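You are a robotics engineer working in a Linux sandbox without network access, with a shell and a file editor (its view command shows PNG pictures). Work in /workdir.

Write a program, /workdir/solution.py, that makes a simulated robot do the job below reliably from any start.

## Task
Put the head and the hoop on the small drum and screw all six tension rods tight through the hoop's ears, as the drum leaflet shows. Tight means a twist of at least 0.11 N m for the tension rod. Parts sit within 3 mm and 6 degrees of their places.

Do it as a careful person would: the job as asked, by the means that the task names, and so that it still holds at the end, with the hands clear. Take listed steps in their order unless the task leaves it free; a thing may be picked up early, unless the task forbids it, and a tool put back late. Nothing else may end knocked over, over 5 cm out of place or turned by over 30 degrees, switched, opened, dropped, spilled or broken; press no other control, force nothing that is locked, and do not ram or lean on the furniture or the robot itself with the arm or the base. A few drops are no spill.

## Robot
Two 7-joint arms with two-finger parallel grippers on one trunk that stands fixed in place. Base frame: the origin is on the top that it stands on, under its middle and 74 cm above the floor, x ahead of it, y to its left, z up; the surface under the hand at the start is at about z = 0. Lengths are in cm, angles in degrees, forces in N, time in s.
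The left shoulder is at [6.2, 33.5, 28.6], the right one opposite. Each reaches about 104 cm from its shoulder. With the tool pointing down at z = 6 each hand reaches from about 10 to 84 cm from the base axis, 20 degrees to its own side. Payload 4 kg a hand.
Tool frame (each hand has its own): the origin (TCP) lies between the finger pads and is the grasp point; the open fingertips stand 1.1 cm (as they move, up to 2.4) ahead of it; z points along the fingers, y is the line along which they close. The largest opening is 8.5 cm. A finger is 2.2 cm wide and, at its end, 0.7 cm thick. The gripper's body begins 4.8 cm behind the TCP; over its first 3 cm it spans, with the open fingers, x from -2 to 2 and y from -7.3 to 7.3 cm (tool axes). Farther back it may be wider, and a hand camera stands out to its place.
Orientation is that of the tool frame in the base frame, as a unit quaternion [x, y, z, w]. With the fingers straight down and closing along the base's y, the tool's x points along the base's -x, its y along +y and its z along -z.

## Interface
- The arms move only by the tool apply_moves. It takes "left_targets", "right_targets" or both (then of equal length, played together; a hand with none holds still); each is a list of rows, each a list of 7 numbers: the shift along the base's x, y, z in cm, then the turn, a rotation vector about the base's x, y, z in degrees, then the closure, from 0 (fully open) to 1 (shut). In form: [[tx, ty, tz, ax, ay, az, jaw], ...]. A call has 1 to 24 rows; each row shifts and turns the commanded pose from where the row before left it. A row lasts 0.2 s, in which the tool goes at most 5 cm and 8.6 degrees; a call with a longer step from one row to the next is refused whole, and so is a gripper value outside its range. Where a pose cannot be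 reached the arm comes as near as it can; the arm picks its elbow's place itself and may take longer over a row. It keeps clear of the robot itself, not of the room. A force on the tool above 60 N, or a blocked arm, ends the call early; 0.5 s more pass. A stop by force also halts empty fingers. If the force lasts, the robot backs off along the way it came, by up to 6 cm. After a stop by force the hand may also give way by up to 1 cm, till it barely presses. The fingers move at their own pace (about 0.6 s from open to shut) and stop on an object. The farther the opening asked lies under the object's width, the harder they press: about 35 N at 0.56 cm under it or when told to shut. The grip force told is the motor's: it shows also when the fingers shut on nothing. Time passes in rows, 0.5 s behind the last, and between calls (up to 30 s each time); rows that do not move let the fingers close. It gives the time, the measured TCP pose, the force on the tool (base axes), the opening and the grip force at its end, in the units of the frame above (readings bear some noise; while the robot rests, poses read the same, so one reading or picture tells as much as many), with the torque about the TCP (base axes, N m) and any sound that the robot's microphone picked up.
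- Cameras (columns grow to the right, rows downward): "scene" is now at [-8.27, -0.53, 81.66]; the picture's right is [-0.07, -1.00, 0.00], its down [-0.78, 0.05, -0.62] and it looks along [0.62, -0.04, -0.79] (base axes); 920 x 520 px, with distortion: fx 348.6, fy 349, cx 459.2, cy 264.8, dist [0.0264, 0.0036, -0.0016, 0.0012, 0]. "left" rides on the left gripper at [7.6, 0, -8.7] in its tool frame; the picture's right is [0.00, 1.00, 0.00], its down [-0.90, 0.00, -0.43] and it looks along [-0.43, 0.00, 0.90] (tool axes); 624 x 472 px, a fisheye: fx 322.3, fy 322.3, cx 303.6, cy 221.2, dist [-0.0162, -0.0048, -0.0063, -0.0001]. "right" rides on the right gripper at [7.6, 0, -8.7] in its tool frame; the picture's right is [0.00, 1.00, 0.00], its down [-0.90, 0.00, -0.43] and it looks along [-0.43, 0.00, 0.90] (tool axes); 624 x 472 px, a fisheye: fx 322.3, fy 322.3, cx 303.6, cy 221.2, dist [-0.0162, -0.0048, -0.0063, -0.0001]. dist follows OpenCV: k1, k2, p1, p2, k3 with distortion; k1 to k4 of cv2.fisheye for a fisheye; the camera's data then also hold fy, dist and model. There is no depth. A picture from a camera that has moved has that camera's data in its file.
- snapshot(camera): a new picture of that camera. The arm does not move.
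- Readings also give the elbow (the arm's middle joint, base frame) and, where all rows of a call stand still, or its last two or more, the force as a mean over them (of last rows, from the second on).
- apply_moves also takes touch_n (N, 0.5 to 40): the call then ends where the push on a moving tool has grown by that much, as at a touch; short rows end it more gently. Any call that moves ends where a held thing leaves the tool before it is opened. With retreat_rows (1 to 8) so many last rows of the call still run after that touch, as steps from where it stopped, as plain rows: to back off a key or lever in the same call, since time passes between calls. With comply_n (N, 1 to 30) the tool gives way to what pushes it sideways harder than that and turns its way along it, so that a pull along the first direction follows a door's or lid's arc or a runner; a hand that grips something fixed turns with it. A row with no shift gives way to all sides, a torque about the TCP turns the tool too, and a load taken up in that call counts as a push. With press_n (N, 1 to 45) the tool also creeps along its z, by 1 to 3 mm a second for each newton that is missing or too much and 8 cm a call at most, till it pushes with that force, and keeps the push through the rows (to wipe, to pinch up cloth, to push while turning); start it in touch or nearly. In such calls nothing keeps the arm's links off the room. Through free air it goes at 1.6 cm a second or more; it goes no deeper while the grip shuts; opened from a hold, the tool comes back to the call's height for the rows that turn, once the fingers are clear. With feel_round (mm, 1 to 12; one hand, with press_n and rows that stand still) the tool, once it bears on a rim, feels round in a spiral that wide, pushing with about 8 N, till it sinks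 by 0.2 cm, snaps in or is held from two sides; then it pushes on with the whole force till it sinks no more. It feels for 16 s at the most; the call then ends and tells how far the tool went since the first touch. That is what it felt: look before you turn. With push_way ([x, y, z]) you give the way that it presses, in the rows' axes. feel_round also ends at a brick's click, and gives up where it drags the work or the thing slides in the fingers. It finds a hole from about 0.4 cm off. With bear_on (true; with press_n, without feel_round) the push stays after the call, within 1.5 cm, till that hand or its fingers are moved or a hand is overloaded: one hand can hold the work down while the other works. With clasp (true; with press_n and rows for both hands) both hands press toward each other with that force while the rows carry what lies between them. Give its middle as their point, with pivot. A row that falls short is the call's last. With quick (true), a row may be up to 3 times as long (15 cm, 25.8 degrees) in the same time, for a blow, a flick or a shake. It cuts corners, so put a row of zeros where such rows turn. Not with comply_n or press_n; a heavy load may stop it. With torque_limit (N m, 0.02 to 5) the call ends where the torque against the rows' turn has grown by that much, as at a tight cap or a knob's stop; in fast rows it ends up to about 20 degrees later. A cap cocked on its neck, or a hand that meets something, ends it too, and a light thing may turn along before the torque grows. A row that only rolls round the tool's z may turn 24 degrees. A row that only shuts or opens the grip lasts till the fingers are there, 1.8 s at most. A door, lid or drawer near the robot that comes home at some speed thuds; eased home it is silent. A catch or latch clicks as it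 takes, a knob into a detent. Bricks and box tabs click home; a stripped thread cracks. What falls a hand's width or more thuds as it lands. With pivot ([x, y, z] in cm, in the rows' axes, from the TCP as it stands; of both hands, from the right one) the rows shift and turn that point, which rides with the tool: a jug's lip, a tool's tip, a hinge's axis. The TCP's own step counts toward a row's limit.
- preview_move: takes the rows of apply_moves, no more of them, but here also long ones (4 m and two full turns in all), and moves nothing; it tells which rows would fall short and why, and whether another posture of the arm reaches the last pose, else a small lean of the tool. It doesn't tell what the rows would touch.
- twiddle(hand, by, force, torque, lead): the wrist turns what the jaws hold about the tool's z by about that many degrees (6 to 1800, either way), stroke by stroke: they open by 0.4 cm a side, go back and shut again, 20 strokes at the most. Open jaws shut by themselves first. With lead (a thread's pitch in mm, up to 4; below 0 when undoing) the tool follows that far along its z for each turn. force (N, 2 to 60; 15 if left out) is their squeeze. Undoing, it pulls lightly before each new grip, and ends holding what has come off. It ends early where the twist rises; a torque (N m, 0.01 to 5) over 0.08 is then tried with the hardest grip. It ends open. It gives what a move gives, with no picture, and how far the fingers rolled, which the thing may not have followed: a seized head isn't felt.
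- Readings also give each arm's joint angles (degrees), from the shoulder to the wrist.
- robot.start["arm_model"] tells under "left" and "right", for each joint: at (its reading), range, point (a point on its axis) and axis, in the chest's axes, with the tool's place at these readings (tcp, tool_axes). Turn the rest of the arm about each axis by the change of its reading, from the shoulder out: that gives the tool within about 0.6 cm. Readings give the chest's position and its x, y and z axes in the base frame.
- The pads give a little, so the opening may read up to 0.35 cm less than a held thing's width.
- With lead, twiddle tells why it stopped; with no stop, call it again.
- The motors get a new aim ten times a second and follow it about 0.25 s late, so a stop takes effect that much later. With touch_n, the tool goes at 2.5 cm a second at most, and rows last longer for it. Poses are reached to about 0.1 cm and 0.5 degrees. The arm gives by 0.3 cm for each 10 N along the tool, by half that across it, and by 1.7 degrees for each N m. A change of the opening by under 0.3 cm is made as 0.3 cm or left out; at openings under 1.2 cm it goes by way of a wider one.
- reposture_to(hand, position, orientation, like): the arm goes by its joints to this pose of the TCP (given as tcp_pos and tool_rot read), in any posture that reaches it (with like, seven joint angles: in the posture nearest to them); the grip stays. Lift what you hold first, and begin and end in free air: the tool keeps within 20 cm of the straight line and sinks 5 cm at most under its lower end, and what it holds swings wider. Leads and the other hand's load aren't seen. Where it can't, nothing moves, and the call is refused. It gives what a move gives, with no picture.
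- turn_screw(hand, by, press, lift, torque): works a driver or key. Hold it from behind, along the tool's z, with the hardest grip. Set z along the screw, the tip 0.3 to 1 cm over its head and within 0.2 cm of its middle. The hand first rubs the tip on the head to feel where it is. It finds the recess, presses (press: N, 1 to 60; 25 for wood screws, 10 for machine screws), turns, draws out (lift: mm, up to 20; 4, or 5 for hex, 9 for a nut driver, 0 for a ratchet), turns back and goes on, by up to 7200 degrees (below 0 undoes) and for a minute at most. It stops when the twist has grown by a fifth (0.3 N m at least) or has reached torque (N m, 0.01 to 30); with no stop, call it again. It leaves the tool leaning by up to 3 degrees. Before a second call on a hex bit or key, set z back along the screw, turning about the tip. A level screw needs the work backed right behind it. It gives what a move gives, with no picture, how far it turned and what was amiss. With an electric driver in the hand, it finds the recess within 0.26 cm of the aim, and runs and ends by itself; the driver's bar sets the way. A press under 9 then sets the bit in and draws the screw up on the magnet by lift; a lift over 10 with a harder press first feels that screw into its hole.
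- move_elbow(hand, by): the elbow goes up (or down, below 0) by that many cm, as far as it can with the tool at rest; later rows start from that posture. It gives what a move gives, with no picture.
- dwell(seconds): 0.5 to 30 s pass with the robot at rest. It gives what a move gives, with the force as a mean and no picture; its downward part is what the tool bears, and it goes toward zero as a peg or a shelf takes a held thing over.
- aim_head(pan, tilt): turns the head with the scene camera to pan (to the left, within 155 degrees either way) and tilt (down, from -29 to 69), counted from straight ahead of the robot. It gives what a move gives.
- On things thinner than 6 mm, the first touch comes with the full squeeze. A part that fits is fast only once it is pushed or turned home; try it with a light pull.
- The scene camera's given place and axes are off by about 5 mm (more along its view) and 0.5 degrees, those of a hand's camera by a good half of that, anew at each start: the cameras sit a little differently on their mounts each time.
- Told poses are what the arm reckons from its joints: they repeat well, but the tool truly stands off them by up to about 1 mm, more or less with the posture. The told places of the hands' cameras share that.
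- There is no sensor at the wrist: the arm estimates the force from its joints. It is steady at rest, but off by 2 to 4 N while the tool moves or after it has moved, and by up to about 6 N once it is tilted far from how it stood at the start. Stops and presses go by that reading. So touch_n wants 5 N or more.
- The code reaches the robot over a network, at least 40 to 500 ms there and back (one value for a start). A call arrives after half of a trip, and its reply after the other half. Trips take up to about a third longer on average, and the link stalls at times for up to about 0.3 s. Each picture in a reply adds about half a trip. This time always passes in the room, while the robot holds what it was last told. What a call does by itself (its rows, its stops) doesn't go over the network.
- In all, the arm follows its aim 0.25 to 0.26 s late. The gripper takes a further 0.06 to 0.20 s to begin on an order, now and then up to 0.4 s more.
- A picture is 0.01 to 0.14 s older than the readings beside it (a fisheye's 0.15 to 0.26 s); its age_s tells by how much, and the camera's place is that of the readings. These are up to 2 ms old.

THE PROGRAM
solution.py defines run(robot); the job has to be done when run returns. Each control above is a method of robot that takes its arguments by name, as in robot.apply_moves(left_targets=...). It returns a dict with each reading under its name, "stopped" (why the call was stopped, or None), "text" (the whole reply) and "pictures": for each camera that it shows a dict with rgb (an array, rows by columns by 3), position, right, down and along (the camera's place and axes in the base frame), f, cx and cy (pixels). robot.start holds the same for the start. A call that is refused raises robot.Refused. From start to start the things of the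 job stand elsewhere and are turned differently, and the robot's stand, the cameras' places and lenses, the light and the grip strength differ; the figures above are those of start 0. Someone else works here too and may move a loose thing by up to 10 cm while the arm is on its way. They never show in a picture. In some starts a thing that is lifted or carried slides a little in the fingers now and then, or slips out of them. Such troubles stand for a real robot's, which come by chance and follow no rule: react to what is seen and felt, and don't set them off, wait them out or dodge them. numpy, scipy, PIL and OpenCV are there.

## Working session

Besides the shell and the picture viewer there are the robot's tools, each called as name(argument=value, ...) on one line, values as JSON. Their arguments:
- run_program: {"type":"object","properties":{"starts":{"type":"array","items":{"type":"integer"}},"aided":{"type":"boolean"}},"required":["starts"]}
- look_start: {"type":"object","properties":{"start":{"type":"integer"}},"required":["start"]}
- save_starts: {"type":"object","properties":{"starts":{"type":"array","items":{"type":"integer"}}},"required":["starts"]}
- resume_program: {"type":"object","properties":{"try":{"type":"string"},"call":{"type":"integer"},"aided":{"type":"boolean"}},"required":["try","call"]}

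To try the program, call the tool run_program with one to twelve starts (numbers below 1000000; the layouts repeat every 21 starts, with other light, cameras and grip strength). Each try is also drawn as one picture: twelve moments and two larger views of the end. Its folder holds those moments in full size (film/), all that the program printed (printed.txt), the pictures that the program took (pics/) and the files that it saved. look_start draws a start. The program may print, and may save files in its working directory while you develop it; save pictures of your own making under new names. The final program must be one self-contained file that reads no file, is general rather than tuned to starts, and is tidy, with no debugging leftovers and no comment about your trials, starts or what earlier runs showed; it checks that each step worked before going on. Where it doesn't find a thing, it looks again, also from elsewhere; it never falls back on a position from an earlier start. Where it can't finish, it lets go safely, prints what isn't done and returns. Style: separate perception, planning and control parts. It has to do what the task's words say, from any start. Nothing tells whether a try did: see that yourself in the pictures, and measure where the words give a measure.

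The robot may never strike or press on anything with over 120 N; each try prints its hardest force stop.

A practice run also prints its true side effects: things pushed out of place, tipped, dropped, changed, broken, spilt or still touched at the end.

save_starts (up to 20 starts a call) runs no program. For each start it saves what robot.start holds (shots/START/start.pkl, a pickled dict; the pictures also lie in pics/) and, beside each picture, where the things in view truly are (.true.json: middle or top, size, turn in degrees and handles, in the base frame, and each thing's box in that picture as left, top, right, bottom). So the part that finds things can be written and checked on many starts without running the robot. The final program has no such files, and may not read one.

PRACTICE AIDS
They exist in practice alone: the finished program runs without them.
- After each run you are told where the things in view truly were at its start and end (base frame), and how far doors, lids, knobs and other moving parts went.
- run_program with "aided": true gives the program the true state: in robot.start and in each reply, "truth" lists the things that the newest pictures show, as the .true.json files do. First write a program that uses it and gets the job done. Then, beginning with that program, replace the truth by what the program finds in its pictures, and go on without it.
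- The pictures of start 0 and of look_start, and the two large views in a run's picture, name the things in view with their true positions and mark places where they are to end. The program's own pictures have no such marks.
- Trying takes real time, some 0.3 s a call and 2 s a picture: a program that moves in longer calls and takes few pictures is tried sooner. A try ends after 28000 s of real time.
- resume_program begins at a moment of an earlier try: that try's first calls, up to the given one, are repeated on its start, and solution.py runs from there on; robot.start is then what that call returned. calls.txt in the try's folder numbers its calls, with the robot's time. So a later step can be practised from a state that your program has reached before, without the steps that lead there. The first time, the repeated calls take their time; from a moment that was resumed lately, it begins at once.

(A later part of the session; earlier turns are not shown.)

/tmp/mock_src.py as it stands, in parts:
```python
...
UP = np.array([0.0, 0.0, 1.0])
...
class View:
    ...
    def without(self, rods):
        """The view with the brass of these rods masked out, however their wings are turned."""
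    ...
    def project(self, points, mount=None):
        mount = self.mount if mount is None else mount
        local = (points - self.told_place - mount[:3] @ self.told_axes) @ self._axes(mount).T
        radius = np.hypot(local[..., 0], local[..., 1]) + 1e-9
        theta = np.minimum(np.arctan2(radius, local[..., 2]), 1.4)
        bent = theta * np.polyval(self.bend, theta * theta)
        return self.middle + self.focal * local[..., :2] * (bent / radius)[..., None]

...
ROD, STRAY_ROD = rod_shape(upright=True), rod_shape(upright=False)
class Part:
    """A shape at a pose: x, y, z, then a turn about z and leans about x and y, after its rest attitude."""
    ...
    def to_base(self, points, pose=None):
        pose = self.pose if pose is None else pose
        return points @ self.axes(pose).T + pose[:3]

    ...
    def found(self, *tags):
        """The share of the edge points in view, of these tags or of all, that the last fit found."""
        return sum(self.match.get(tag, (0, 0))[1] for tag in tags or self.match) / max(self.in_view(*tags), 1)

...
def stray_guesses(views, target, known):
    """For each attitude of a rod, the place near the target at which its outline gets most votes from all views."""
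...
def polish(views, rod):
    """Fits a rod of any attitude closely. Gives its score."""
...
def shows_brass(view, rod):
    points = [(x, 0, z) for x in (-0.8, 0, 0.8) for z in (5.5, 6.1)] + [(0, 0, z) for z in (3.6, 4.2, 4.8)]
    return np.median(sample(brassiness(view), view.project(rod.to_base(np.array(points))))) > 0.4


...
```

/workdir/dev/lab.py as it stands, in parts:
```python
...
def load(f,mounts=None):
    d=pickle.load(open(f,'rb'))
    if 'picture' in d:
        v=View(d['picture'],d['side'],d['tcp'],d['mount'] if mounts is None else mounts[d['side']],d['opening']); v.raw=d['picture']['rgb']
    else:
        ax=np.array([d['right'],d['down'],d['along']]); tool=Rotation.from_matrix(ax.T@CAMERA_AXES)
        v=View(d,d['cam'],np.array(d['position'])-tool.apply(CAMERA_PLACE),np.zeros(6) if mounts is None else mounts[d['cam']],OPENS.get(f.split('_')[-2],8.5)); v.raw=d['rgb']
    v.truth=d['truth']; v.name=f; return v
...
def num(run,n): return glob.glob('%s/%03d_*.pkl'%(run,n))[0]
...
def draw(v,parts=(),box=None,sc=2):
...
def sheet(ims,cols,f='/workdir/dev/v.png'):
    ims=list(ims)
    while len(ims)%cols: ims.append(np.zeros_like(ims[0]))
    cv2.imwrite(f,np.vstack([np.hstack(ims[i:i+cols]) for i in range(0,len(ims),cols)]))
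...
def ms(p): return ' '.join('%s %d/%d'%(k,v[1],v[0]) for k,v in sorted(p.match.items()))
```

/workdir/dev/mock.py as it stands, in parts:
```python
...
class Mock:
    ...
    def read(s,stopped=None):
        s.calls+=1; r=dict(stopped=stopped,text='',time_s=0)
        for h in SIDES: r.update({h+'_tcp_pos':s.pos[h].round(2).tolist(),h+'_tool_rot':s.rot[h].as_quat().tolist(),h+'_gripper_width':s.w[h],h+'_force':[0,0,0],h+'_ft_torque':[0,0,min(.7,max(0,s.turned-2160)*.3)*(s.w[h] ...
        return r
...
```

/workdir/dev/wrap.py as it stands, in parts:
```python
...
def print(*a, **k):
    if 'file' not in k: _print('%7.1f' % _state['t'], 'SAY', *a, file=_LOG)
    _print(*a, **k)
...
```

```bash
cd /workdir/runs/024_start0 && grep -nE "SAY|TARGET|FIT stray|FIT offered|find_held_rod" log.txt | cut -c1-260 | sed -n 1,90p
```

```text
197:SAY DROP head left [49.61  0.01 21.57]
200:  174.5 SAY Trouble while screwing in rod 1: dropped on purpose
263:    TARGET [47.55 -0.43 12.  ] ('lean 89', 'heading 180')
264:    FIT stray 39 rod [50.89  0.14 10.11 -1.95  2.04  4.87] collar 18/28 shank 47/78 stem 44/54 wing 95/96 ERR [ 0.04  0.15 -0.14] yaw 89.1 tilt 94
290:    SAY OFFER moved [-0.   -0.11 -0.07] [ 1.4   3.47 -1.87] found 0.74
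291:    FIT offered 41 rod [50.03  1.55 16.34  1.4   3.47 -1.87] collar 35/44 shank 6/30 stem 8/18 wing 116/132 ERR [ 0.02 -0.06  0.01] yaw 1.4 tilt 49
295:SAY WINGERR [-0.02 -0.03  0.06] 49 [-179.97    0.44  -48.01]
311:    FIT find_held_rod 0.0s 43 rod [ 44.1  -15.26  14.5    0.     0.     0.  ] collar 14/20 end 24/32 facet 9/26 shank 19/25 stem 3/9 wing 11/16 ERR [-0.02 -0.07  0.05] yaw -90.0 tilt 1
319:    FIT find_held_rod 0.0s 44 rod [ 50.01 -10.75  10.09   0.     0.     0.  ] collar 11/19 end 29/32 facet 12/26 shank 13/24 stem 1/8 wing 9/16 ERR [0.01 0.04 0.04] yaw -90.0 tilt 0
352:  310.7 SAY Rod 1 is tight: it has borne 0.00 N m.
375:SAY DROP low right [ 63.99 -13.61  11.95]
378:  329.7 SAY Trouble while screwing in rod 2: dropped on purpose
441:    TARGET [56.8  -9.84 12.  ] None
442:    FIT stray None
449:    TARGET [ 59.02 -15.65   2.5 ] ('lean 97', 'heading -141')
450:    FIT stray 61 rod [ 63.35 -12.62   1.8   -2.55   2.09  -2.04] collar 15/29 shank 55/76 stem 31/52 wing 65/98 ERR [-0.14 -0.07 -0.19] yaw 47.5 tilt 94
463:  423.9 SAY Trouble while picking up a fallen rod: the fingers have missed the rod
474:    TARGET [ 60.28 -15.15   1.32] ('lean 93', 'heading -139')
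475:    FIT stray 63 rod [ 63.46 -12.45   1.73  -0.81  -3.99  -1.61] collar 13/31 shank 43/80 stem 41/53 wing 89/102 ERR [ 0.02  0.01 -0.02] yaw 49.2 tilt 94
507:    TARGET [ 55.03 -20.59   2.  ] None
508:    FIT stray None
509:  496.1 SAY Trouble while picking up a fallen rod: the fallen rod is not where it was seen
514:  517.5 SAY Trouble while screwing in rod 2: the fallen rod is not in the hand
574:    TARGET [ 55.22 -20.19   2.5 ] ('lean 102', 'heading 91')
575:    FIT stray 78 rod [ 55.   -24.44   2.2   -3.69  -8.36   1.14] collar 18/29 shank 44/81 stem 33/53 wing 69/96 ERR [-0.03  0.03 -0.1 ] yaw -3.7 tilt 94
599:    SAY OFFER moved [-0.26  0.   -0.2 ] [ 2.31 -3.28 -5.45] found 0.47
600:    FIT offered 80 rod [50.29 -4.73 16.36  2.31 -3.28 -5.45] collar 33/44 shank 9/34 stem 8/18 wing 56/128 ERR [ 0.01  0.02 -0.07] yaw 2.3 tilt 42
604:SAY WINGERR [-0.01  0.07 -0.03] 42 [183.01   4.33  54.73]
620:    FIT find_held_rod 0.5s 82 rod [56.01 12.24 14.28  0.    0.    0.  ] collar 8/22 end 28/32 facet 2/26 shank 8/22 stem 2/7 wing 8/17 ERR [ 0.01  0.04 -0.07] yaw -90.0 tilt 5
628:    FIT find_held_rod 0.7s 83 rod [49.96  8.52 10.79  0.    0.71 -0.45] collar 12/29 end 27/32 facet 3/26 shank 15/25 stem 5/7 wing 10/24 ERR [0.05 0.77 0.54] yaw -90.0 tilt 5
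635:  633.9 SAY Trouble while screwing in rod 2: the rod has slipped
651:    FIT find_held_rod 0.6s 87 rod [56.21 12.78 14.98  0.    0.    0.  ] collar 7/28 end 28/32 facet 0/26 shank 5/24 stem 4/5 wing 20/24 ERR [0.02 0.78 0.63] yaw -89.0 tilt 6
660:    FIT find_held_rod 0.7s 88 rod [50.21  7.62 11.73  0.    0.    0.  ] collar 3/28 end 21/32 facet 2/22 shank 5/24 stem 3/5 wing 18/24 ERR [0.12 0.7  0.68] yaw -90.0 tilt 5
661:  654.1 SAY Trouble while screwing in rod 2: the rod has slipped
677:    FIT find_held_rod 0.7s 91 rod [56.07 12.97 15.    0.    0.    0.  ] collar 5/28 end 28/32 facet 2/26 shank 2/24 stem 3/5 wing 19/24 ERR [0.08 0.77 0.65] yaw -90.0 tilt 6
686:    FIT find_held_rod 0.8s 92 rod [50.11  7.65 11.75  0.    0.    0.  ] collar 4/28 end 20/32 facet 3/26 shank 5/23 stem 5/6 wing 17/24 ERR [0.02 0.75 0.7 ] yaw -90.0 tilt 6
687:  675.0 SAY Trouble while screwing in rod 2: the rod has slipped
703:    FIT find_held_rod 0.8s 95 rod [55.98 13.06 14.98  0.    0.    0.  ] collar 8/28 end 28/32 facet 2/26 shank 5/24 stem 5/6 wing 20/24 ERR [0.09 0.74 0.63] yaw -90.0 tilt 5
712:    FIT find_held_rod 0.6s 96 rod [50.23  7.65 11.75  0.    0.    0.  ] collar 7/28 end 22/32 facet 2/26 shank 6/24 stem 4/5 wing 17/24 ERR [0.04 0.76 0.7 ] yaw -90.0 tilt 6
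719:  699.6 SAY Trouble while screwing in rod 2: the rod has slipped
752:SAY DROP head left [50.67  1.61 21.65]
755:  730.5 SAY Trouble while screwing in rod 3: dropped on purpose
813:    TARGET [47.38  1.21 12.  ] ('lean 94', 'heading 179')
814:    FIT stray 112 rod [51.73  1.7  10.53 -3.41 -0.02  0.19] collar 22/28 shank 62/78 stem 47/53 wing 90/98 ERR [-0.02  0.08  0.02] yaw 87.6 tilt 94
837:    SAY OFFER moved [-0.06 -0.2  -0.08] [-0.98  3.53 -2.04] found 0.61
838:    FIT offered 114 rod [50.18  1.46 16.38 -0.98  3.53 -2.04] collar 19/46 shank 5/33 stem 17/19 wing 100/133 ERR [0.06 0.06 0.15] yaw -1.0 tilt 47
842:SAY WINGERR [-0.07  0.15  0.05] 47 [-180.96    1.99  -50.47]
858:    FIT find_held_rod 0.7s 116 rod [ 64.04 -10.25  14.47   0.     2.12   0.18] collar 17/18 end 24/32 facet 12/26 shank 13/22 stem 5/6 wing 10/15 ERR [ 0.05  0.04 -0.08] yaw -90.0 tilt 2
866:    FIT find_held_rod 0.0s 117 rod [58.05 -6.4   9.99  0.    0.    0.  ] collar 16/17 end 23/32 facet 14/26 shank 14/24 stem 5/8 wing 8/16 ERR [-0.05  0.2  -0.26] yaw -89.0 tilt 2
907:  875.6 SAY Rod 3 is tight: it has borne 0.00 N m.
930:    FIT find_held_rod 0.0s 120 rod [ 35.85 -10.47  14.59   0.     0.     0.  ] collar 18/18 end 21/32 facet 1/26 shank 22/25 stem 1/9 wing 9/17 ERR [0.05 0.03 0.04] yaw -89.0 tilt 1
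938:    FIT find_held_rod 0.0s 121 rod [42.04 -5.88 10.14  0.    0.    0.  ] collar 13/19 end 26/32 facet 8/26 shank 20/25 stem 5/8 wing 5/16 ERR [ 0.03  0.02 -0.01] yaw -86.0 tilt 0
944:SAY DROP askew right [41.95 -8.07 15.12]
947:  904.8 SAY Trouble while screwing in rod 4: dropped on purpose
1004:    TARGET [60.49 17.04  2.5 ] ('lean 110', 'heading -13')
1005:    FIT stray 134 rod [55.1  18.13  2.99  5.5   3.09 -5.3 ] collar 16/29 shank 53/75 stem 34/52 wing 57/97 ERR [0.09 0.16 0.3 ] yaw -74.5 tilt 94
1025:  991.9 SAY Trouble while picking up a fallen rod: a hand fell short of its aim
1042:    TARGET [58.78 17.3   1.65] ('lean 98', 'heading -7')
1043:    FIT stray 136 rod [54.94 18.22  1.9  -5.38  6.49  3.58] collar 16/28 shank 49/78 stem 35/55 wing 65/101 ERR [ 0.04  0.13 -0.17] yaw 89.6 tilt 94
1077:    TARGET [55.34 17.3   2.  ] ('lean 99', 'heading -89')
1078:    FIT stray 138 rod [55.35 21.32  2.18  0.34  4.73 -3.01] collar 24/28 shank 45/81 stem 32/54 wing 71/97 ERR [0.09 0.   0.09] yaw 0.3 tilt 94
1102:    SAY OFFER moved [0.07 0.05 0.22] [-1.76 -5.24  2.58] found 0.67
1103:    FIT offered 140 rod [50.35  0.88 16.04 -1.76 -5.24  2.58] collar 31/38 shank 9/26 stem 4/13 wing 95/132 ERR [-0.02 -0.08  0.08] yaw -1.8 tilt 44
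1107:SAY WINGERR [ 0.02 -0.    0.11] 44 [-179.55   -0.28  -44.09]
1123:    FIT find_held_rod 0.6s 142 rod [35.79 -9.99 14.38  0.    0.    0.  ] collar 13/20 end 22/32 facet 5/26 shank 17/24 stem 3/8 wing 8/15 ERR [0.08 0.02 0.03] yaw -87.0 tilt 1
1131:    FIT find_held_rod 0.0s 143 rod [42.02 -5.86  9.97  0.    0.    0.  ] collar 14/20 end 19/32 facet 6/26 shank 20/24 stem 4/9 wing 8/16 ERR [0.02 0.03 0.02] yaw -87.0 tilt 0
1157: 1168.6 SAY Trouble while screwing in rod 4: the rod does not go through the ear
1173:    FIT find_held_rod 0.0s 149 rod [ 35.83 -10.53  14.16   0.     0.     0.  ] collar 19/19 end 21/32 facet 3/26 shank 19/25 stem 2/8 wing 9/16 ERR [ 0.04  0.17 -0.19] yaw -90.0 tilt 1
1181:    FIT find_held_rod 0.6s 150 rod [42.04 -6.29 10.16  0.    0.    0.  ] collar 13/19 end 22/32 facet 0/26 shank 20/25 stem 5/8 wing 9/16 ERR [ 0.02  0.2  -0.19] yaw -89.0 tilt 0
1207: 1200.3 SAY Trouble while screwing in rod 4: the rod does not go through the ear
1223:    FIT find_held_rod 0.7s 156 rod [ 35.85 -10.59  14.39   0.     2.45  -0.34] collar 20/21 end 18/32 facet 2/26 shank 16/22 stem 2/5 wing 14/16 ERR [0.05 0.07 0.03] yaw -89.0 tilt 0
1231:    FIT find_held_rod 0.8s 157 rod [42.02 -6.26 10.09  0.    0.    0.  ] collar 7/19 end 28/32 facet 3/26 shank 12/25 stem 2/8 wing 12/16 ERR [ 0.04  0.23 -0.16] yaw -89.0 tilt 0
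1238: 1224.2 SAY Trouble while screwing in rod 4: the rod has slipped
1254:    FIT find_held_rod 0.0s 161 rod [ 35.9  -10.69  14.27   0.     0.     0.  ] collar 20/20 end 25/32 facet 7/26 shank 18/24 stem 4/9 wing 12/17 ERR [-0.01  0.2  -0.18] yaw -89.0 tilt 0
1262:    FIT find_held_rod 0.7s 162 rod [41.98 -6.28 10.11  0.    0.    0.  ] collar 11/20 end 21/32 facet 0/26 shank 19/24 stem 5/9 wing 9/15 ERR [ 0.07  0.12 -0.14] yaw -89.0 tilt 0
1288: 1258.5 SAY Trouble while screwing in rod 4: the rod does not go through the ear
1304:    FIT find_held_rod 0.6s 168 rod [ 35.85 -10.77  14.45   0.     2.33  -0.2 ] collar 21/21 end 21/32 facet 10/26 shank 16/22 stem 1/3 wing 13/16 ERR [ 0.03 -0.01  0.1 ] yaw -90.0 tilt 0
1312:    FIT find_held_rod 0.0s 169 rod [42.02 -6.26 10.04  0.    0.    0.  ] collar 10/20 end 23/32 facet 7/26 shank 16/24 stem 5/9 wing 10/15 ERR [ 0.03  0.12 -0.11] yaw -88.0 tilt 0
1319: 1281.2 SAY Trouble while screwing in rod 4: the rod has slipped
1352:SAY DROP ear left [49.77  7.79 19.14]
1355: 1310.5 SAY Trouble while screwing in rod 5: dropped on purpose
1409:    TARGET [55.61 16.08  2.5 ] ('lean 101', 'heading 120')
1410:    FIT stray 185 rod [57.9  11.93  1.94 -5.01 -4.74 -6.08] collar 18/29 shank 54/78 stem 41/51 wing 61/95 ERR [-0.11  0.08 -0.29] yaw -33.0 tilt 94
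1435:    SAY OFFER moved [-0.14 -0.13 -0.25] [-1.1   5.24 -2.63] found 0.43
1436:    FIT offered 187 rod [50.32  1.61 16.44 -1.1   5.24 -2.63] collar 33/44 shank 3/34 stem 8/21 wing 55/132 ERR [-0.01  0.02 -0.04] yaw -0.1 tilt 43
1437: 1407.4 SAY Trouble while picking up a fallen rod: the rod is not where it should be
1459:    TARGET [55.92 15.32  1.17] ('lean 99', 'heading 122')
1460:    FIT stray 189 rod [57.8  12.05  1.78  4.35 -1.46 -6.99] collar 20/30 shank 53/81 stem 38/56 wing 52/99 ERR [-0.18  0.19 -0.33] yaw -25.7 tilt 94
1492:    TARGET [55.22 17.48  2.  ] ('lean 96', 'heading -89')
1493:    FIT stray 191 rod [55.23 21.56  2.23  0.8   2.18  2.11] collar 20/28 shank 55/83 stem 33/55 wing 91/99 ERR [0.07 0.03 0.27] yaw 0.8 tilt 94
```

```bash
cd /workdir/runs/024_start4 && grep -nE "SAY|TARGET|FIT stray|FIT offered" log.txt | cut -c1-230 | awk '/rod 4 is|Rod 4 is/{f=1} f' | head -30; n=$(grep -n "fingers met something" log.txt | head -1 | cut -d: -f1); sed -n "$((n-12)),$((n))p" log.txt | cut -c1-260
```

```text
894:  917.8 SAY Rod 4 is tight: it has borne 0.00 N m.
930:SAY DROP askew left [39.23 -0.78 15.15]
933:  947.4 SAY Trouble while screwing in rod 5: dropped on purpose
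984:    TARGET [39.14 -0.99 12.  ] ('lean 36', 'heading 26')
985:    FIT stray 130 rod [35.99 -2.04  7.27 -1.96  1.3   0.99] collar 30/34 shank 10/27 stem 22/27 wing 86/99 ERR [ 0.03  0.1  -0.01] yaw 85.0 tilt 37
993:SAY WINGERR [ 3.56  5.95 -4.74] 0 [273.26 -15.74 -33.14]
994:SAY WINGERR [-0.1  -0.02  0.63] 37 [273.26 -15.74 -33.14]
1000: 1017.5 SAY Trouble while picking up a fallen rod: the fingers met something
1011:    TARGET [38.13 -1.   10.5 ] ('lean 36', 'heading 27')
1012:    FIT stray 133 rod [36.12 -2.    7.19 -1.77  0.88  0.63] collar 32/37 shank 9/31 stem 19/30 wing 94/106 ERR [ 0.04  0.06 -0.08] yaw 85.2 tilt 37
1020:SAY WINGERR [ 3.46  5.85 -4.71] 0 [273.36 -16.18 -32.78]
1021:SAY WINGERR [-0.08 -0.07  0.57] 37 [273.36 -16.18 -32.78]
1027: 1059.9 SAY Trouble while picking up a fallen rod: the fingers met something
1032: 1062.7 SAY Trouble while screwing in rod 5: the fallen rod is not in the hand
1081:    TARGET [39.25 -0.89 12.  ] ('lean 38', 'heading 28')
1082:    FIT stray 147 rod [36.04 -2.12  7.22 -2.26 -0.82  1.37] collar 30/33 shank 14/28 stem 16/26 wing 82/97 ERR [-0.   0.  -0.1] yaw 84.7 tilt 38
1090:SAY WINGERR [ 3.5   5.71 -4.94] 0 [273.16 -17.84 -33.65]
1091:SAY WINGERR [-0.03 -0.05  0.52] 38 [273.16 -17.84 -33.65]
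1097: 1133.9 SAY Trouble while picking up a fallen rod: the fingers met something
1108:    TARGET [38.2  -0.98 10.39] ('lean 37', 'heading 27')
1109:    FIT stray 150 rod [35.88 -1.93  7.29 -2.35  0.26  0.81] collar 34/37 shank 11/31 stem 21/30 wing 98/107 ERR [0.01 0.04 0.  ] yaw 84.7 tilt 38
1117:SAY WINGERR [-0.04  0.    0.62] 38 [272.86 -16.79 -33.01]
1123: 1174.0 SAY Trouble while picking up a fallen rod: the fingers met something
1128: 1176.6 SAY Trouble while screwing in rod 5: the fallen rod is not in the hand
1177:    TARGET [39.09 -0.78 12.  ] ('lean 38', 'heading 27')
1178:    FIT stray 164 rod [35.85 -1.89  7.24 -3.23 -0.81  1.38] collar 26/33 shank 8/27 stem 21/26 wing 90/98 ERR [-0.08  0.1  -0.08] yaw 83.8 tilt 38
1186:SAY WINGERR [ 3.43  5.82 -4.96] 0 [272.19 -17.86 -33.65]
1187:SAY WINGERR [-0.13  0.04  0.52] 38 [272.19 -17.86 -33.65]
1193: 1248.3 SAY Trouble while picking up a fallen rod: the fingers met something
1204:    TARGET [38.03 -0.79 10.41] ('lean 38', 'heading 27')
 1012.3 FitRod.fetch.FetchStray.draw_out.come_near left 12 {'touch_n': 10} P [41.71, 0.66, 15.88] A -86.9 -15.8 -32.8 F [1.5, 1.1, 1.1] T [-0.36, 0.08, 0.06] w 2.96 J7 -102.9 E [34.0, 20.0, 57.0]
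    OFF left [ 0.01 -0.06 -0.02]
 1013.1 FitRod.fetch.FetchStray.draw_out.pinch left 1  P [41.72, 0.66, 15.92] A -86.9 -15.8 -32.8 F [1.4, 0.9, 1.1] T [-0.32, 0.07, 0.05] w 2.96 J7 -102.9 E [34.0, 20.0, 57.0]
    OFF left [ 0.02 -0.06  0.02]
 1014.2 LOOK 131 FitRod.fetch.FetchStray.draw_out.pinch left [41.72  0.66 15.91]
SAY WINGERR [ 3.56  5.95 -4.74] 0 [273.26 -15.74 -33.14]
SAY WINGERR [-0.1  -0.02  0.63] 37 [273.26 -15.74 -33.14]
 1015.3 FitRod.fetch.FetchStray.draw_out.pinch.pinch left 1  P [41.72, 0.67, 15.91] A -86.7 -15.6 -33.3 F [1.5, 0.9, 1.5] T [-0.32, 0.06, 0.03] w 2.96 J7 -103.1 E [34.0, 20.0, 57.0]
    OFF left [ 0.02 -0.05  0.01]
 1017.5 FitRod.fetch.FetchStray.draw_out.pinch.pinch left 6 {'touch_n': 10} P [40.53, 0.09, 14.14] A -86.8 -15.8 -32.7 F [1.7, -0.3, 2.9] T [-0.18, 0.2, -0.07] w 3.0 J7 -102.2 E [34.0, 19.0, 57.0]
    STOP stopped in row 6 (left hand): the force on the tool changed by as much as was asked; the commanded pose now lies on the row's line, as far along as the tool got
    OFF left [ 0.01 -0.07  0.02]
 1017.5 SAY Trouble while picking up a fallen rod: the fingers met something
```

```bash
cd /workdir/runs/024_start1 && grep -nE "SAY|TARGET|FIT stray|FIT offered" log.txt | cut -c1-230 | awk '/Rod 3 is/{f=1} f' | head -34; grep -B3 "fell short" log.txt | grep -E "TEXT|FitRod" | cut -c1-200 | head -12; grep -h "SAY DROP" ../024_start4/log.txt
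```

```text
801:  855.3 SAY Rod 3 is tight: it has borne 0.00 N m.
838:SAY DROP askew right [ 51.73 -19.    15.26]
841:  889.2 SAY Trouble while screwing in rod 4: dropped on purpose
897:    TARGET [ 51.85 -19.82  12.  ] ('lean 42', 'heading 29')
898:    FIT stray 122 rod [ 48.65 -21.61   7.55  -6.24  -6.27   3.06] collar 13/31 shank 8/31 stem 13/29 wing 69/94 ERR [-0.07 -0.16  0.08] yaw 61.8 tilt 37
902:  956.4 SAY Trouble while picking up a fallen rod: a hand fell short of its aim
911:    TARGET [ 50.96 -20.32  10.54] ('lean 36', 'heading 22')
912:    FIT stray 124 rod [ 48.85 -21.03   7.2   -7.85  -0.07   0.09] collar 30/33 shank 14/29 stem 20/28 wing 88/100 ERR [ 0.02  0.09 -0.08] yaw 60.1 tilt 37
921:SAY WINGERR [0.08 0.09 0.57] 37 [-247.85    0.03   36.11]
964: 1031.0 SAY Rod 4 is tight: it has borne 0.00 N m.
986:SAY DROP low right [ 64.04 -28.61  11.96]
989: 1053.5 SAY Trouble while screwing in rod 5: dropped on purpose
1040:    TARGET [ 59.73 -23.35   2.5 ] ('lean 18', 'heading -27')
1041:    FIT stray 143 rod [ 57.62 -22.34  -3.88   5.22   0.64  -0.13] collar 4/14 shank 0/2 stem 0/2 wing 69/83 ERR [-2.58  1.3  -4.29] yaw -59.8 tilt 132
1048: 1132.5 SAY Trouble while picking up a fallen rod: the hand met something
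1059:    TARGET [ 58.73 -22.9   -0.08] ('lean 19', 'heading -42')
1060:    FIT stray 145 rod [ 57.8  -21.97  -3.8    2.84   4.4   -2.23] collar 4/17 shank 0/6 stem 0/3 wing 71/94 ERR [-2.53  1.54 -4.22] yaw -61.2 tilt 131
1069:SAY WINGERR [ 0.09  1.44 -4.21] 130 [-117.07    4.93  -18.02]
1075: 1178.7 SAY Trouble while picking up a fallen rod: the fingers met something
1080: 1183.7 SAY Trouble while screwing in rod 5: the fallen rod is not in the hand
1131:    TARGET [ 59.53 -23.31   2.5 ] ('lean 19', 'heading -28')
1132:    FIT stray 159 rod [ 57.38 -22.25  -3.75   3.37   0.63   0.43] collar 2/14 shank 0/2 stem 0/4 wing 72/84 ERR [-2.6   1.47 -4.08] yaw -59.6 tilt 129
1141:SAY WINGERR [-0.12  1.52 -4.22] 129 [-116.63    0.36  -18.67]
1147: 1266.7 SAY Trouble while picking up a fallen rod: the fingers met something
1158:    TARGET [ 58.51 -22.85   0.03] ('lean 125', 'heading 152')
1159:    FIT stray 162 rod [ 62.9  -25.3    5.     2.14  -5.33  -9.89] collar 29/42 shank 21/71 stem 24/44 wing 86/102 ERR [-0.04  0.16 -0.07] yaw -59.9 tilt 126
1192:    TARGET [ 55.17 -30.19   2.  ] None
1193:    FIT stray None
1194: 1343.3 SAY Trouble while picking up a fallen rod: the fallen rod is not where it was seen
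1199: 1363.9 SAY Trouble while screwing in rod 5: the fallen rod is not in the hand
1248:    TARGET [50.68  9.37  2.5 ] None
1249:    FIT stray None
1256:    TARGET [ 56.   -29.66   2.5 ] None
1257:    FIT stray None
  956.4 FitRod.fetch.FetchStray.draw_out.come_near.approach right 14  P [53.34, -18.78, 22.26] A 122.8 4.1 35.8 F [0.0, -1.0, -1.0] T [0.05, 0.03, 0.06] w 3.0 J7 -72.9 E [38.0, -17.0, 51.0]
    TEXT ['right hand out of reach, approached as far as the arm can: row 13 (row 13: joint 6 at its end (1 is at the shoulder); short by 0.8 cm and 5.0 degrees)']
 2183.3 FitRod.fetch.FetchStray.draw_out.come_near.approach right 14  P [60.51, -18.31, 23.16] A 128.5 -6.8 21.2 F [-0.7, -1.4, -3.0] T [0.21, 0.11, -0.01] w 3.04 J7 -64.1 E [41.0, -23.0, 49.0]
    TEXT ['right hand out of reach, approached as far as the arm can: row 10 (row 10: joint 6 at its end (1 is at the shoulder); short by 0.6 cm and 5.0 degrees)']
 2212.2 FitRod.fetch.FetchStray.draw_out.come_near.approach right 14  P [60.4, -18.07, 22.56] A 127.2 -8.1 21.3 F [-0.9, -1.5, -1.5] T [0.26, 0.04, -0.02] w 3.0 J7 -67.7 E [42.0, -24.0, 48.0]
    TEXT ['right hand out of reach, approached as far as the arm can: row 10 (row 10: joint 6 at its end (1 is at the shoulder); short by 0.3 cm and 2.0 degrees)']
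 2280.1 FitRod.fetch.FetchStray.draw_out.come_near.approach right 14  P [60.12, -17.93, 23.01] A 127.5 -4.3 22.7 F [-0.5, -0.7, -2.0] T [0.15, -0.17, 0.15] w 3.0 J7 -66.9 E [41.0, -22.0, 49.0]
    TEXT ['right hand out of reach, approached as far as the arm can: row 10 (row 10: joint 6 at its end (1 is at the shoulder); short by 0.5 cm and 3.0 degrees)']
 2310.1 FitRod.fetch.FetchStray.draw_out.come_near.approach right 14  P [60.27, -18.13, 22.48] A 127.1 -8.0 21.7 F [-0.2, -1.2, -3.0] T [0.41, -0.01, 0.28] w 2.96 J7 -66.3 E [42.0, -23.0, 49.0]
    TEXT ['right hand out of reach, approached as far as the arm can: row 10 (row 10: joint 6 at its end (1 is at the shoulder); short by 0.5 cm and 3.0 degrees)']
 2378.4 FitRod.fetch.FetchStray.draw_out.come_near.approach right 14  P [60.53, -18.02, 23.11] A 128.1 -4.1 22.3 F [-0.9, -1.3, -2.4] T [0.05, -0.08, -0.01] w 3.04 J7 -66.8 E [41.0, -22.0, 49.0]
    TEXT ['right hand out of reach, approached as far as the arm can: row 10 (row 10: joint 6 at its end (1 is at the shoulder); short by 0.6 cm and 4.0 degrees)']
SAY DROP path left [53.68  7.74 21.61]
SAY DROP path right [ 58.9  -20.23  21.61]
SAY DROP askew left [46.75  3.74 15.19]
SAY DROP head right [42.52 -8.01 21.53]
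SAY DROP askew left [39.23 -0.78 15.15]
```

```bash
cd /workdir && cat dev/lab.py; cat dev/s6.py; grep -nE "LOOK (6[45]|16[34]) " runs/024_start0/log.txt runs/024_start1/log.txt
```

```text
import pickle,glob,os,sys,json,time,re
for _f in ('p0_head','p1_see','p2_find','p3_plan'): exec(open('/workdir/src/%s.py'%_f).read())
np.set_printoptions(precision=2,suppress=True,linewidth=200)
OPENS=dict(headup=5,headat=5,headlift=5,headover=5,headon=5,headoff=5,hoopup=3,rodlook=3,rodup=3,hooplift=.36,hoopover=.36,hoopnear=.36,hoopon=.36,rodgrip=.8,rodlift=.8,drumlook=.8,earlook=.8,rodin=.8,stroke=3.8,rodout=3.8)
def load(f,mounts=None):
    d=pickle.load(open(f,'rb'))
    if 'picture' in d:
        v=View(d['picture'],d['side'],d['tcp'],d['mount'] if mounts is None else mounts[d['side']],d['opening']); v.raw=d['picture']['rgb']
    else:
        ax=np.array([d['right'],d['down'],d['along']]); tool=Rotation.from_matrix(ax.T@CAMERA_AXES)
        v=View(d,d['cam'],np.array(d['position'])-tool.apply(CAMERA_PLACE),np.zeros(6) if mounts is None else mounts[d['cam']],OPENS.get(f.split('_')[-2],8.5)); v.raw=d['rgb']
    v.truth=d['truth']; v.name=f; return v
def files(run,pat): return sorted(glob.glob(f'{run}/*_{pat}.pkl'))
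def num(run,n): return glob.glob('%s/%03d_*.pkl'%(run,n))[0]
def tparts(v):
    out={'rods':[]}
    for t in v.truth:
        c=np.array(t['centre'],float); n=t['name']
        if 'shell' in n: out['shell']=Part(SHELL,[c[0],c[1],9.5],wrap(t['yaw'],60))
        elif 'head' in n: out['head']=Part(HEAD,c+[0,0,0.7])
        elif 'hoop' in n: out['hoop']=Part(HOOP,c+[0,0,1.0],wrap(t['yaw'],60))
        elif 'rod' in n: out['rods'].append(Part(ROD,c-[0,0,3.3],t['yaw']))
    return out
def draw(v,parts=(),box=None,sc=2):
    x0,y0,x1,y1=box or (0,0,624,472)
    im=cv2.resize(np.ascontiguousarray(v.raw[y0:y1,x0:x1,::-1]),None,fx=sc,fy=sc,interpolation=cv2.INTER_CUBIC)
    for p in parts:
        P,T,tags=p.edges(v,[q for q in parts if q is not p])
        if not len(P): continue
        px,n=v.trace(p.to_base(P),T@p.axes().T); off,c=v.edge_offsets(px,n,1.0)
        for u,o,k in zip(px,off,c):
            q=((u-[x0,y0]+0.5)*sc-0.5); cv2.circle(im,(int(round(q[0]*4)),int(round(q[1]*4))),4,(0,200,0) if abs(o)<0.9 and k>8 else (0,0,255),-1,cv2.LINE_AA,2)
    cv2.putText(im,v.name.split('start')[-1][:-4],(3,12),0,0.45,(0,255,255),1)
    return im
def sheet(ims,cols,f='/workdir/dev/v.png'):
    ims=list(ims)
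    while len(ims)%cols: ims.append(np.zeros_like(ims[0]))
    cv2.imwrite(f,np.vstack([np.hstack(ims[i:i+cols]) for i in range(0,len(ims),cols)]))
RUNS=sorted(glob.glob('/workdir/runs/014_*'))
def allmounts(): return pickle.load(open('/workdir/dev/mounts.pkl','rb'))
def ms(p): return ' '.join('%s %d/%d'%(k,v[1],v[0]) for k,v in sorted(p.match.items()))
exec(open('/workdir/dev/lab.py').read())
out=[]
k=0
for run in sorted(glob.glob('/workdir/runs/023_*')):
    L=open(run+'/log.txt').read().split('\n')
    for i,l in enumerate(L):
        m=re.match(r'\s+TARGET \[(.*?)\]',l)
        if m:
            k+=1
            if k%2!=int(sys.argv[1]): continue
            n=int(L[i+1].split()[2]); vs=[load(num(run,n-1)),load(num(run,n))]; target=np.array(m[1].split(),float)
            T=[u for v in vs for u in v.truth if 'rod' in u['name']]
            known=[Part(ROD,np.array(u['centre'],float)-3.3*UP) for u in T if u['tilt']<2 and (abs(u['centre'][2]-4.7)<.2 or abs(u['centre'][2]-10)<.4)]
            r=find_stray_rod(vs,target,known); c=r.to_base(3.25*UP); t=min(T,key=lambda t:np.linalg.norm(c-t['centre']))
            P=r.to_base(np.array([[x,0,z] for x in (-.8,0,.8) for z in (5.5,6.1)]+[[0,0,3.6],[0,0,4.4]]))
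            b=[(sample(brassiness(v.without(known)),v.project(P))) for v in vs]
            print(run[-2:],n,'%s err %.1f tilt %s/%.0f f %.2f wing %.2f/%d brass'%('TRUE ' if np.linalg.norm(c-t['centre'])<.7 else 'false',np.linalg.norm(c-t['centre']),t['tilt'],r.lean,r.found(),r.found('wing'),r.in_view('wing')),np.median(b,1),flush=True)
runs/024_start0/log.txt:503:  492.7 LOOK 64 FitRod.fetch.FetchStray.move_aside.look_again.stray_near right [ 57.81 -21.61  16.31]
runs/024_start0/log.txt:506:  496.1 LOOK 65 FitRod.fetch.FetchStray.move_aside.look_again.stray_near right [ 47.25 -24.42  16.3 ]
runs/024_start0/log.txt:1267: 1249.7 LOOK 163 FitRod.dropping.set_in.through_ear right [41.91 -6.38 17.43]
runs/024_start0/log.txt:1275: 1253.5 LOOK 164 FitRod.dropping.set_in.through_ear right [41.85 -6.68 17.48]
runs/024_start1/log.txt:454:  494.1 LOOK 64 FitRod.fetch.FetchStray.hand_over.pinch left [49.98 -8.53 24.41]
runs/024_start1/log.txt:470:  510.1 LOOK 65 FitRod.dropping.set_in left [55.97  2.54 21.57]
runs/024_start1/log.txt:1188: 1339.3 LOOK 163 FitRod.fetch.FetchStray.move_aside.look_again.stray_near right [ 57.98 -31.22  16.26]
runs/024_start1/log.txt:1191: 1343.3 LOOK 164 FitRod.fetch.FetchStray.move_aside.look_again.stray_near right [ 47.28 -34.04  16.3 ]
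```

```bash
cd /workdir && cat > dev/s7.py <<'EOF'
exec(open('/workdir/dev/lab.py').read())
ims=[]
for run,n,target in (('runs/024_start0',65,[55.03,-20.59,2]),('runs/024_start1',164,[55.17,-30.19,2])):
    vs=[load(num(run,n-1)),load(num(run,n))]; target=np.array(target)
    T=[u for v in vs for u in v.truth if 'rod' in u['name']]
    known=[Part(ROD,np.array(u['centre'],float)-3.3*UP) for u in T if u['tilt']<2 and (abs(u['centre'][2]-4.7)<.2 or abs(u['centre'][2]-10)<.4)]
    g=sorted(stray_guesses(vs,target,known),key=lambda g:-g[0]); ws=[v.without(known) for v in vs]
    t=min(T,key=lambda t:np.linalg.norm(target-t['centre'])); print(t['centre'],t['tilt'],t['yaw'])
    R=[]
    for s,r in g[:16]:
        p=polish(ws,r); R.append((p,r)); print('%.0f %.0f'%(s,p),r.to_base(3.25*UP)-t['centre'],'lean %.0f'%r.lean,'f %.2f'%r.found(),ms(r),[shows_brass(v,r) for v in ws])
    r=max(R,key=lambda x:x[0])[1]
    for v in ws:
        c=v.project(target).astype(int); ims.append(draw(v,[r],(c[0]-90,c[1]-90,c[0]+90,c[1]+90),3))
sheet(ims,2)
EOF
python3 dev/s7.py
```

```text
[55.0, -21.3, 1.6] 94 0.0
78 113 [-0.04  0.04 -0.22] lean 94 f 0.78 collar 23/29 shank 47/85 stem 50/56 wing 90/98 [np.False_, np.False_]
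77 117 [ 0.02 -0.   -0.08] lean 93 f 0.73 collar 25/28 shank 51/84 stem 29/57 wing 90/99 [np.False_, np.False_]
72 93 [-0.04  0.18  0.61] lean 111 f 0.65 collar 20/32 shank 34/79 stem 35/53 wing 80/97 [np.False_, np.False_]
67 90 [0.15 0.32 0.25] lean 110 f 0.55 collar 16/34 shank 34/77 stem 25/51 wing 68/97 [np.False_, np.False_]
60 94 [-0.03  0.26 -1.32] lean 62 f 0.64 collar 13/28 shank 31/66 stem 34/52 wing 78/98 [np.False_, np.False_]
53 91 [0.16 0.09 0.38] lean 99 f 0.53 collar 18/30 shank 37/84 stem 17/56 wing 70/98 [np.False_, np.True_]
48 70 [-0.97  3.13 -2.54] lean 26 f 0.51 collar 4/14 shank 0/8 wing 52/87 [np.False_, np.False_]
46 60 [-1.71  2.53 -2.09] lean 42 f 0.46 collar 6/26 shank 0/26 stem 4/16 wing 61/85 [np.False_, np.False_]
44 67 [-0.28  0.54 -1.2 ] lean 53 f 0.43 collar 17/33 shank 19/59 stem 22/50 wing 47/101 [np.False_, np.False_]
44 70 [ 0.03  3.61 -2.44] lean 25 f 0.64 collar 3/23 shank 0/12 stem 6/14 wing 80/89 [np.False_, np.False_]
44 63 [0.05 0.05 0.21] lean 78 f 0.49 collar 22/28 shank 50/83 stem 21/58 wing 24/68 [np.False_, np.False_]
43 68 [-0.28  2.62 -2.76] lean 5 f 0.67 collar 10/20 shank 0/10 stem 3/6 wing 70/88 [np.False_, np.False_]
43 50 [-0.25  0.47  0.68] lean 119 f 0.39 collar 15/36 shank 16/74 stem 15/48 wing 53/95 [np.False_, np.False_]
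43 69 [-0.21  0.29  0.19] lean 100 f 0.44 collar 16/31 shank 27/82 stem 19/56 wing 55/97 [np.False_, np.True_]
41 55 [-0.04  0.12 -0.49] lean 75 f 0.61 collar 18/30 shank 56/79 stem 41/57 wing 27/68 [np.False_, np.False_]
39 46 [ 0.92  3.1  -2.46] lean 24 f 0.36 collar 5/23 shank 0/25 stem 1/10 wing 45/85 [np.False_, np.False_]Traceback (most recent call last):
  File "/workdir/dev/s7.py", line 14, in <module>
    c=v.project(target).astype(int); ims.append(draw(v,[r],(c[0]-90,c[1]-90,c[0]+90,c[1]+90),3))
                                                ~~~~^^^^^^^^^^^^^^^^^^^^^^^^^^^^^^^^^^^^^^^^^^^
  File "<string>", line 26, in draw
cv2.error: OpenCV(4.12.0) /io/opencv/modules/imgproc/src/resize.cpp:4208: error: (-215:Assertion failed) !ssize.empty() in function 'resize'
```

View /workdir/dev/v.png

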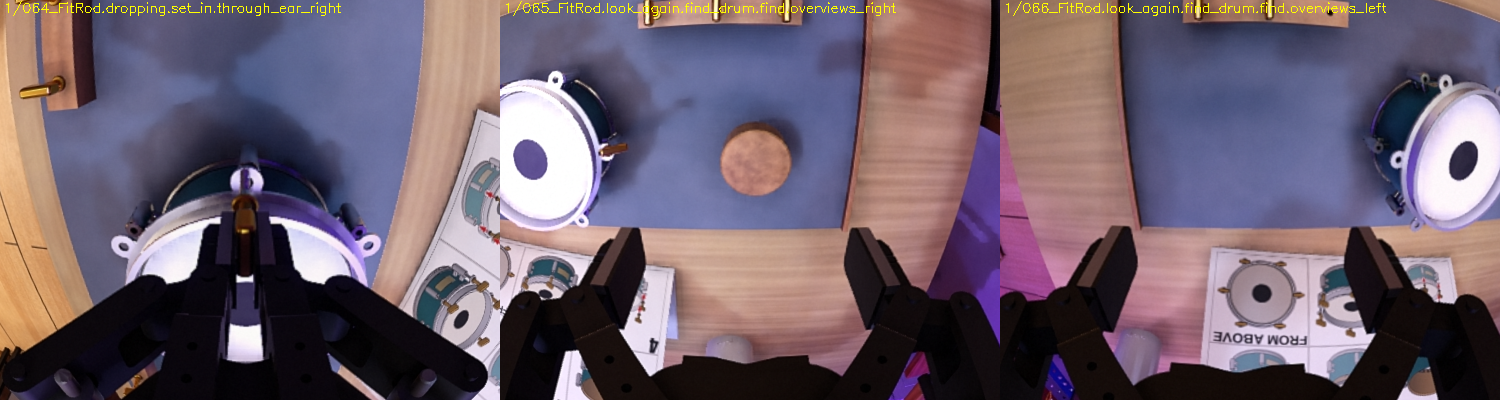

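```bash
cd /workdir && sed -i 's/c=v.project(target).astype(int);/c=np.clip(v.project(target).astype(int),90,[534,382]);/; s/R.append((p,r)); print/R.append((p,r)); len(R)<3 and print/' dev/s7.py && sed -i 's/^    for v in ws:$/    for v in ws:\n        print(sample(brassiness(v),v.project(r.to_base(np.array([(x, 0, z) for x in (-0.8, 0, 0.8) for z in (5.5, 6.1)] + [(0, 0, z) for z in (3.6, 4.2, 4.8)])))), sample(v.rgb,v.project(r.to_base(np.array([[0,0,5.8],[0,0,4.2]])))))/' dev/s7.py && python3 dev/s7.py
```

```text
[55.0, -21.3, 1.6] 94 0.0
78 113 [-0.04  0.04 -0.22] lean 94 f 0.78 collar 23/29 shank 47/85 stem 50/56 wing 90/98 [np.False_, np.False_]
77 117 [ 0.02 -0.   -0.08] lean 93 f 0.73 collar 25/28 shank 51/84 stem 29/57 wing 90/99 [np.False_, np.False_]
[0.47 0.21 0.13 0.   0.   0.   1.7  1.62 1.18] [[236.92 160.76 174.69]
 [222.56 204.06 134.64]]
[0.04 0.03 0.13 0.05 0.36 0.05 0.87 0.78 0.61] [[254.94 254.05 254.22]
 [247.73 227.42 190.57]]
[55.4, -31.3, 1.6] 94 178.0
89 130 [ 0.02  0.19 -0.19] lean 97 f 0.73 collar 17/28 shank 47/80 stem 38/54 wing 85/95 [np.False_, np.False_]
78 130 [ 0.03  0.18 -0.15] lean 96 f 0.73 collar 21/28 shank 49/81 stem 36/56 wing 83/95 [np.False_, np.False_]
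[0.65 0.28 0.25 0.   0.05 0.   2.01 1.61 1.58] [[220.04 143.84 150.38]
 [217.58 190.08 122.91]]
[0.12 0.1  0.48 0.07 0.11 0.05 0.12 0.09 0.67] [[229.86 228.38 227.18]
 [207.67 159.12 155.27]]
```

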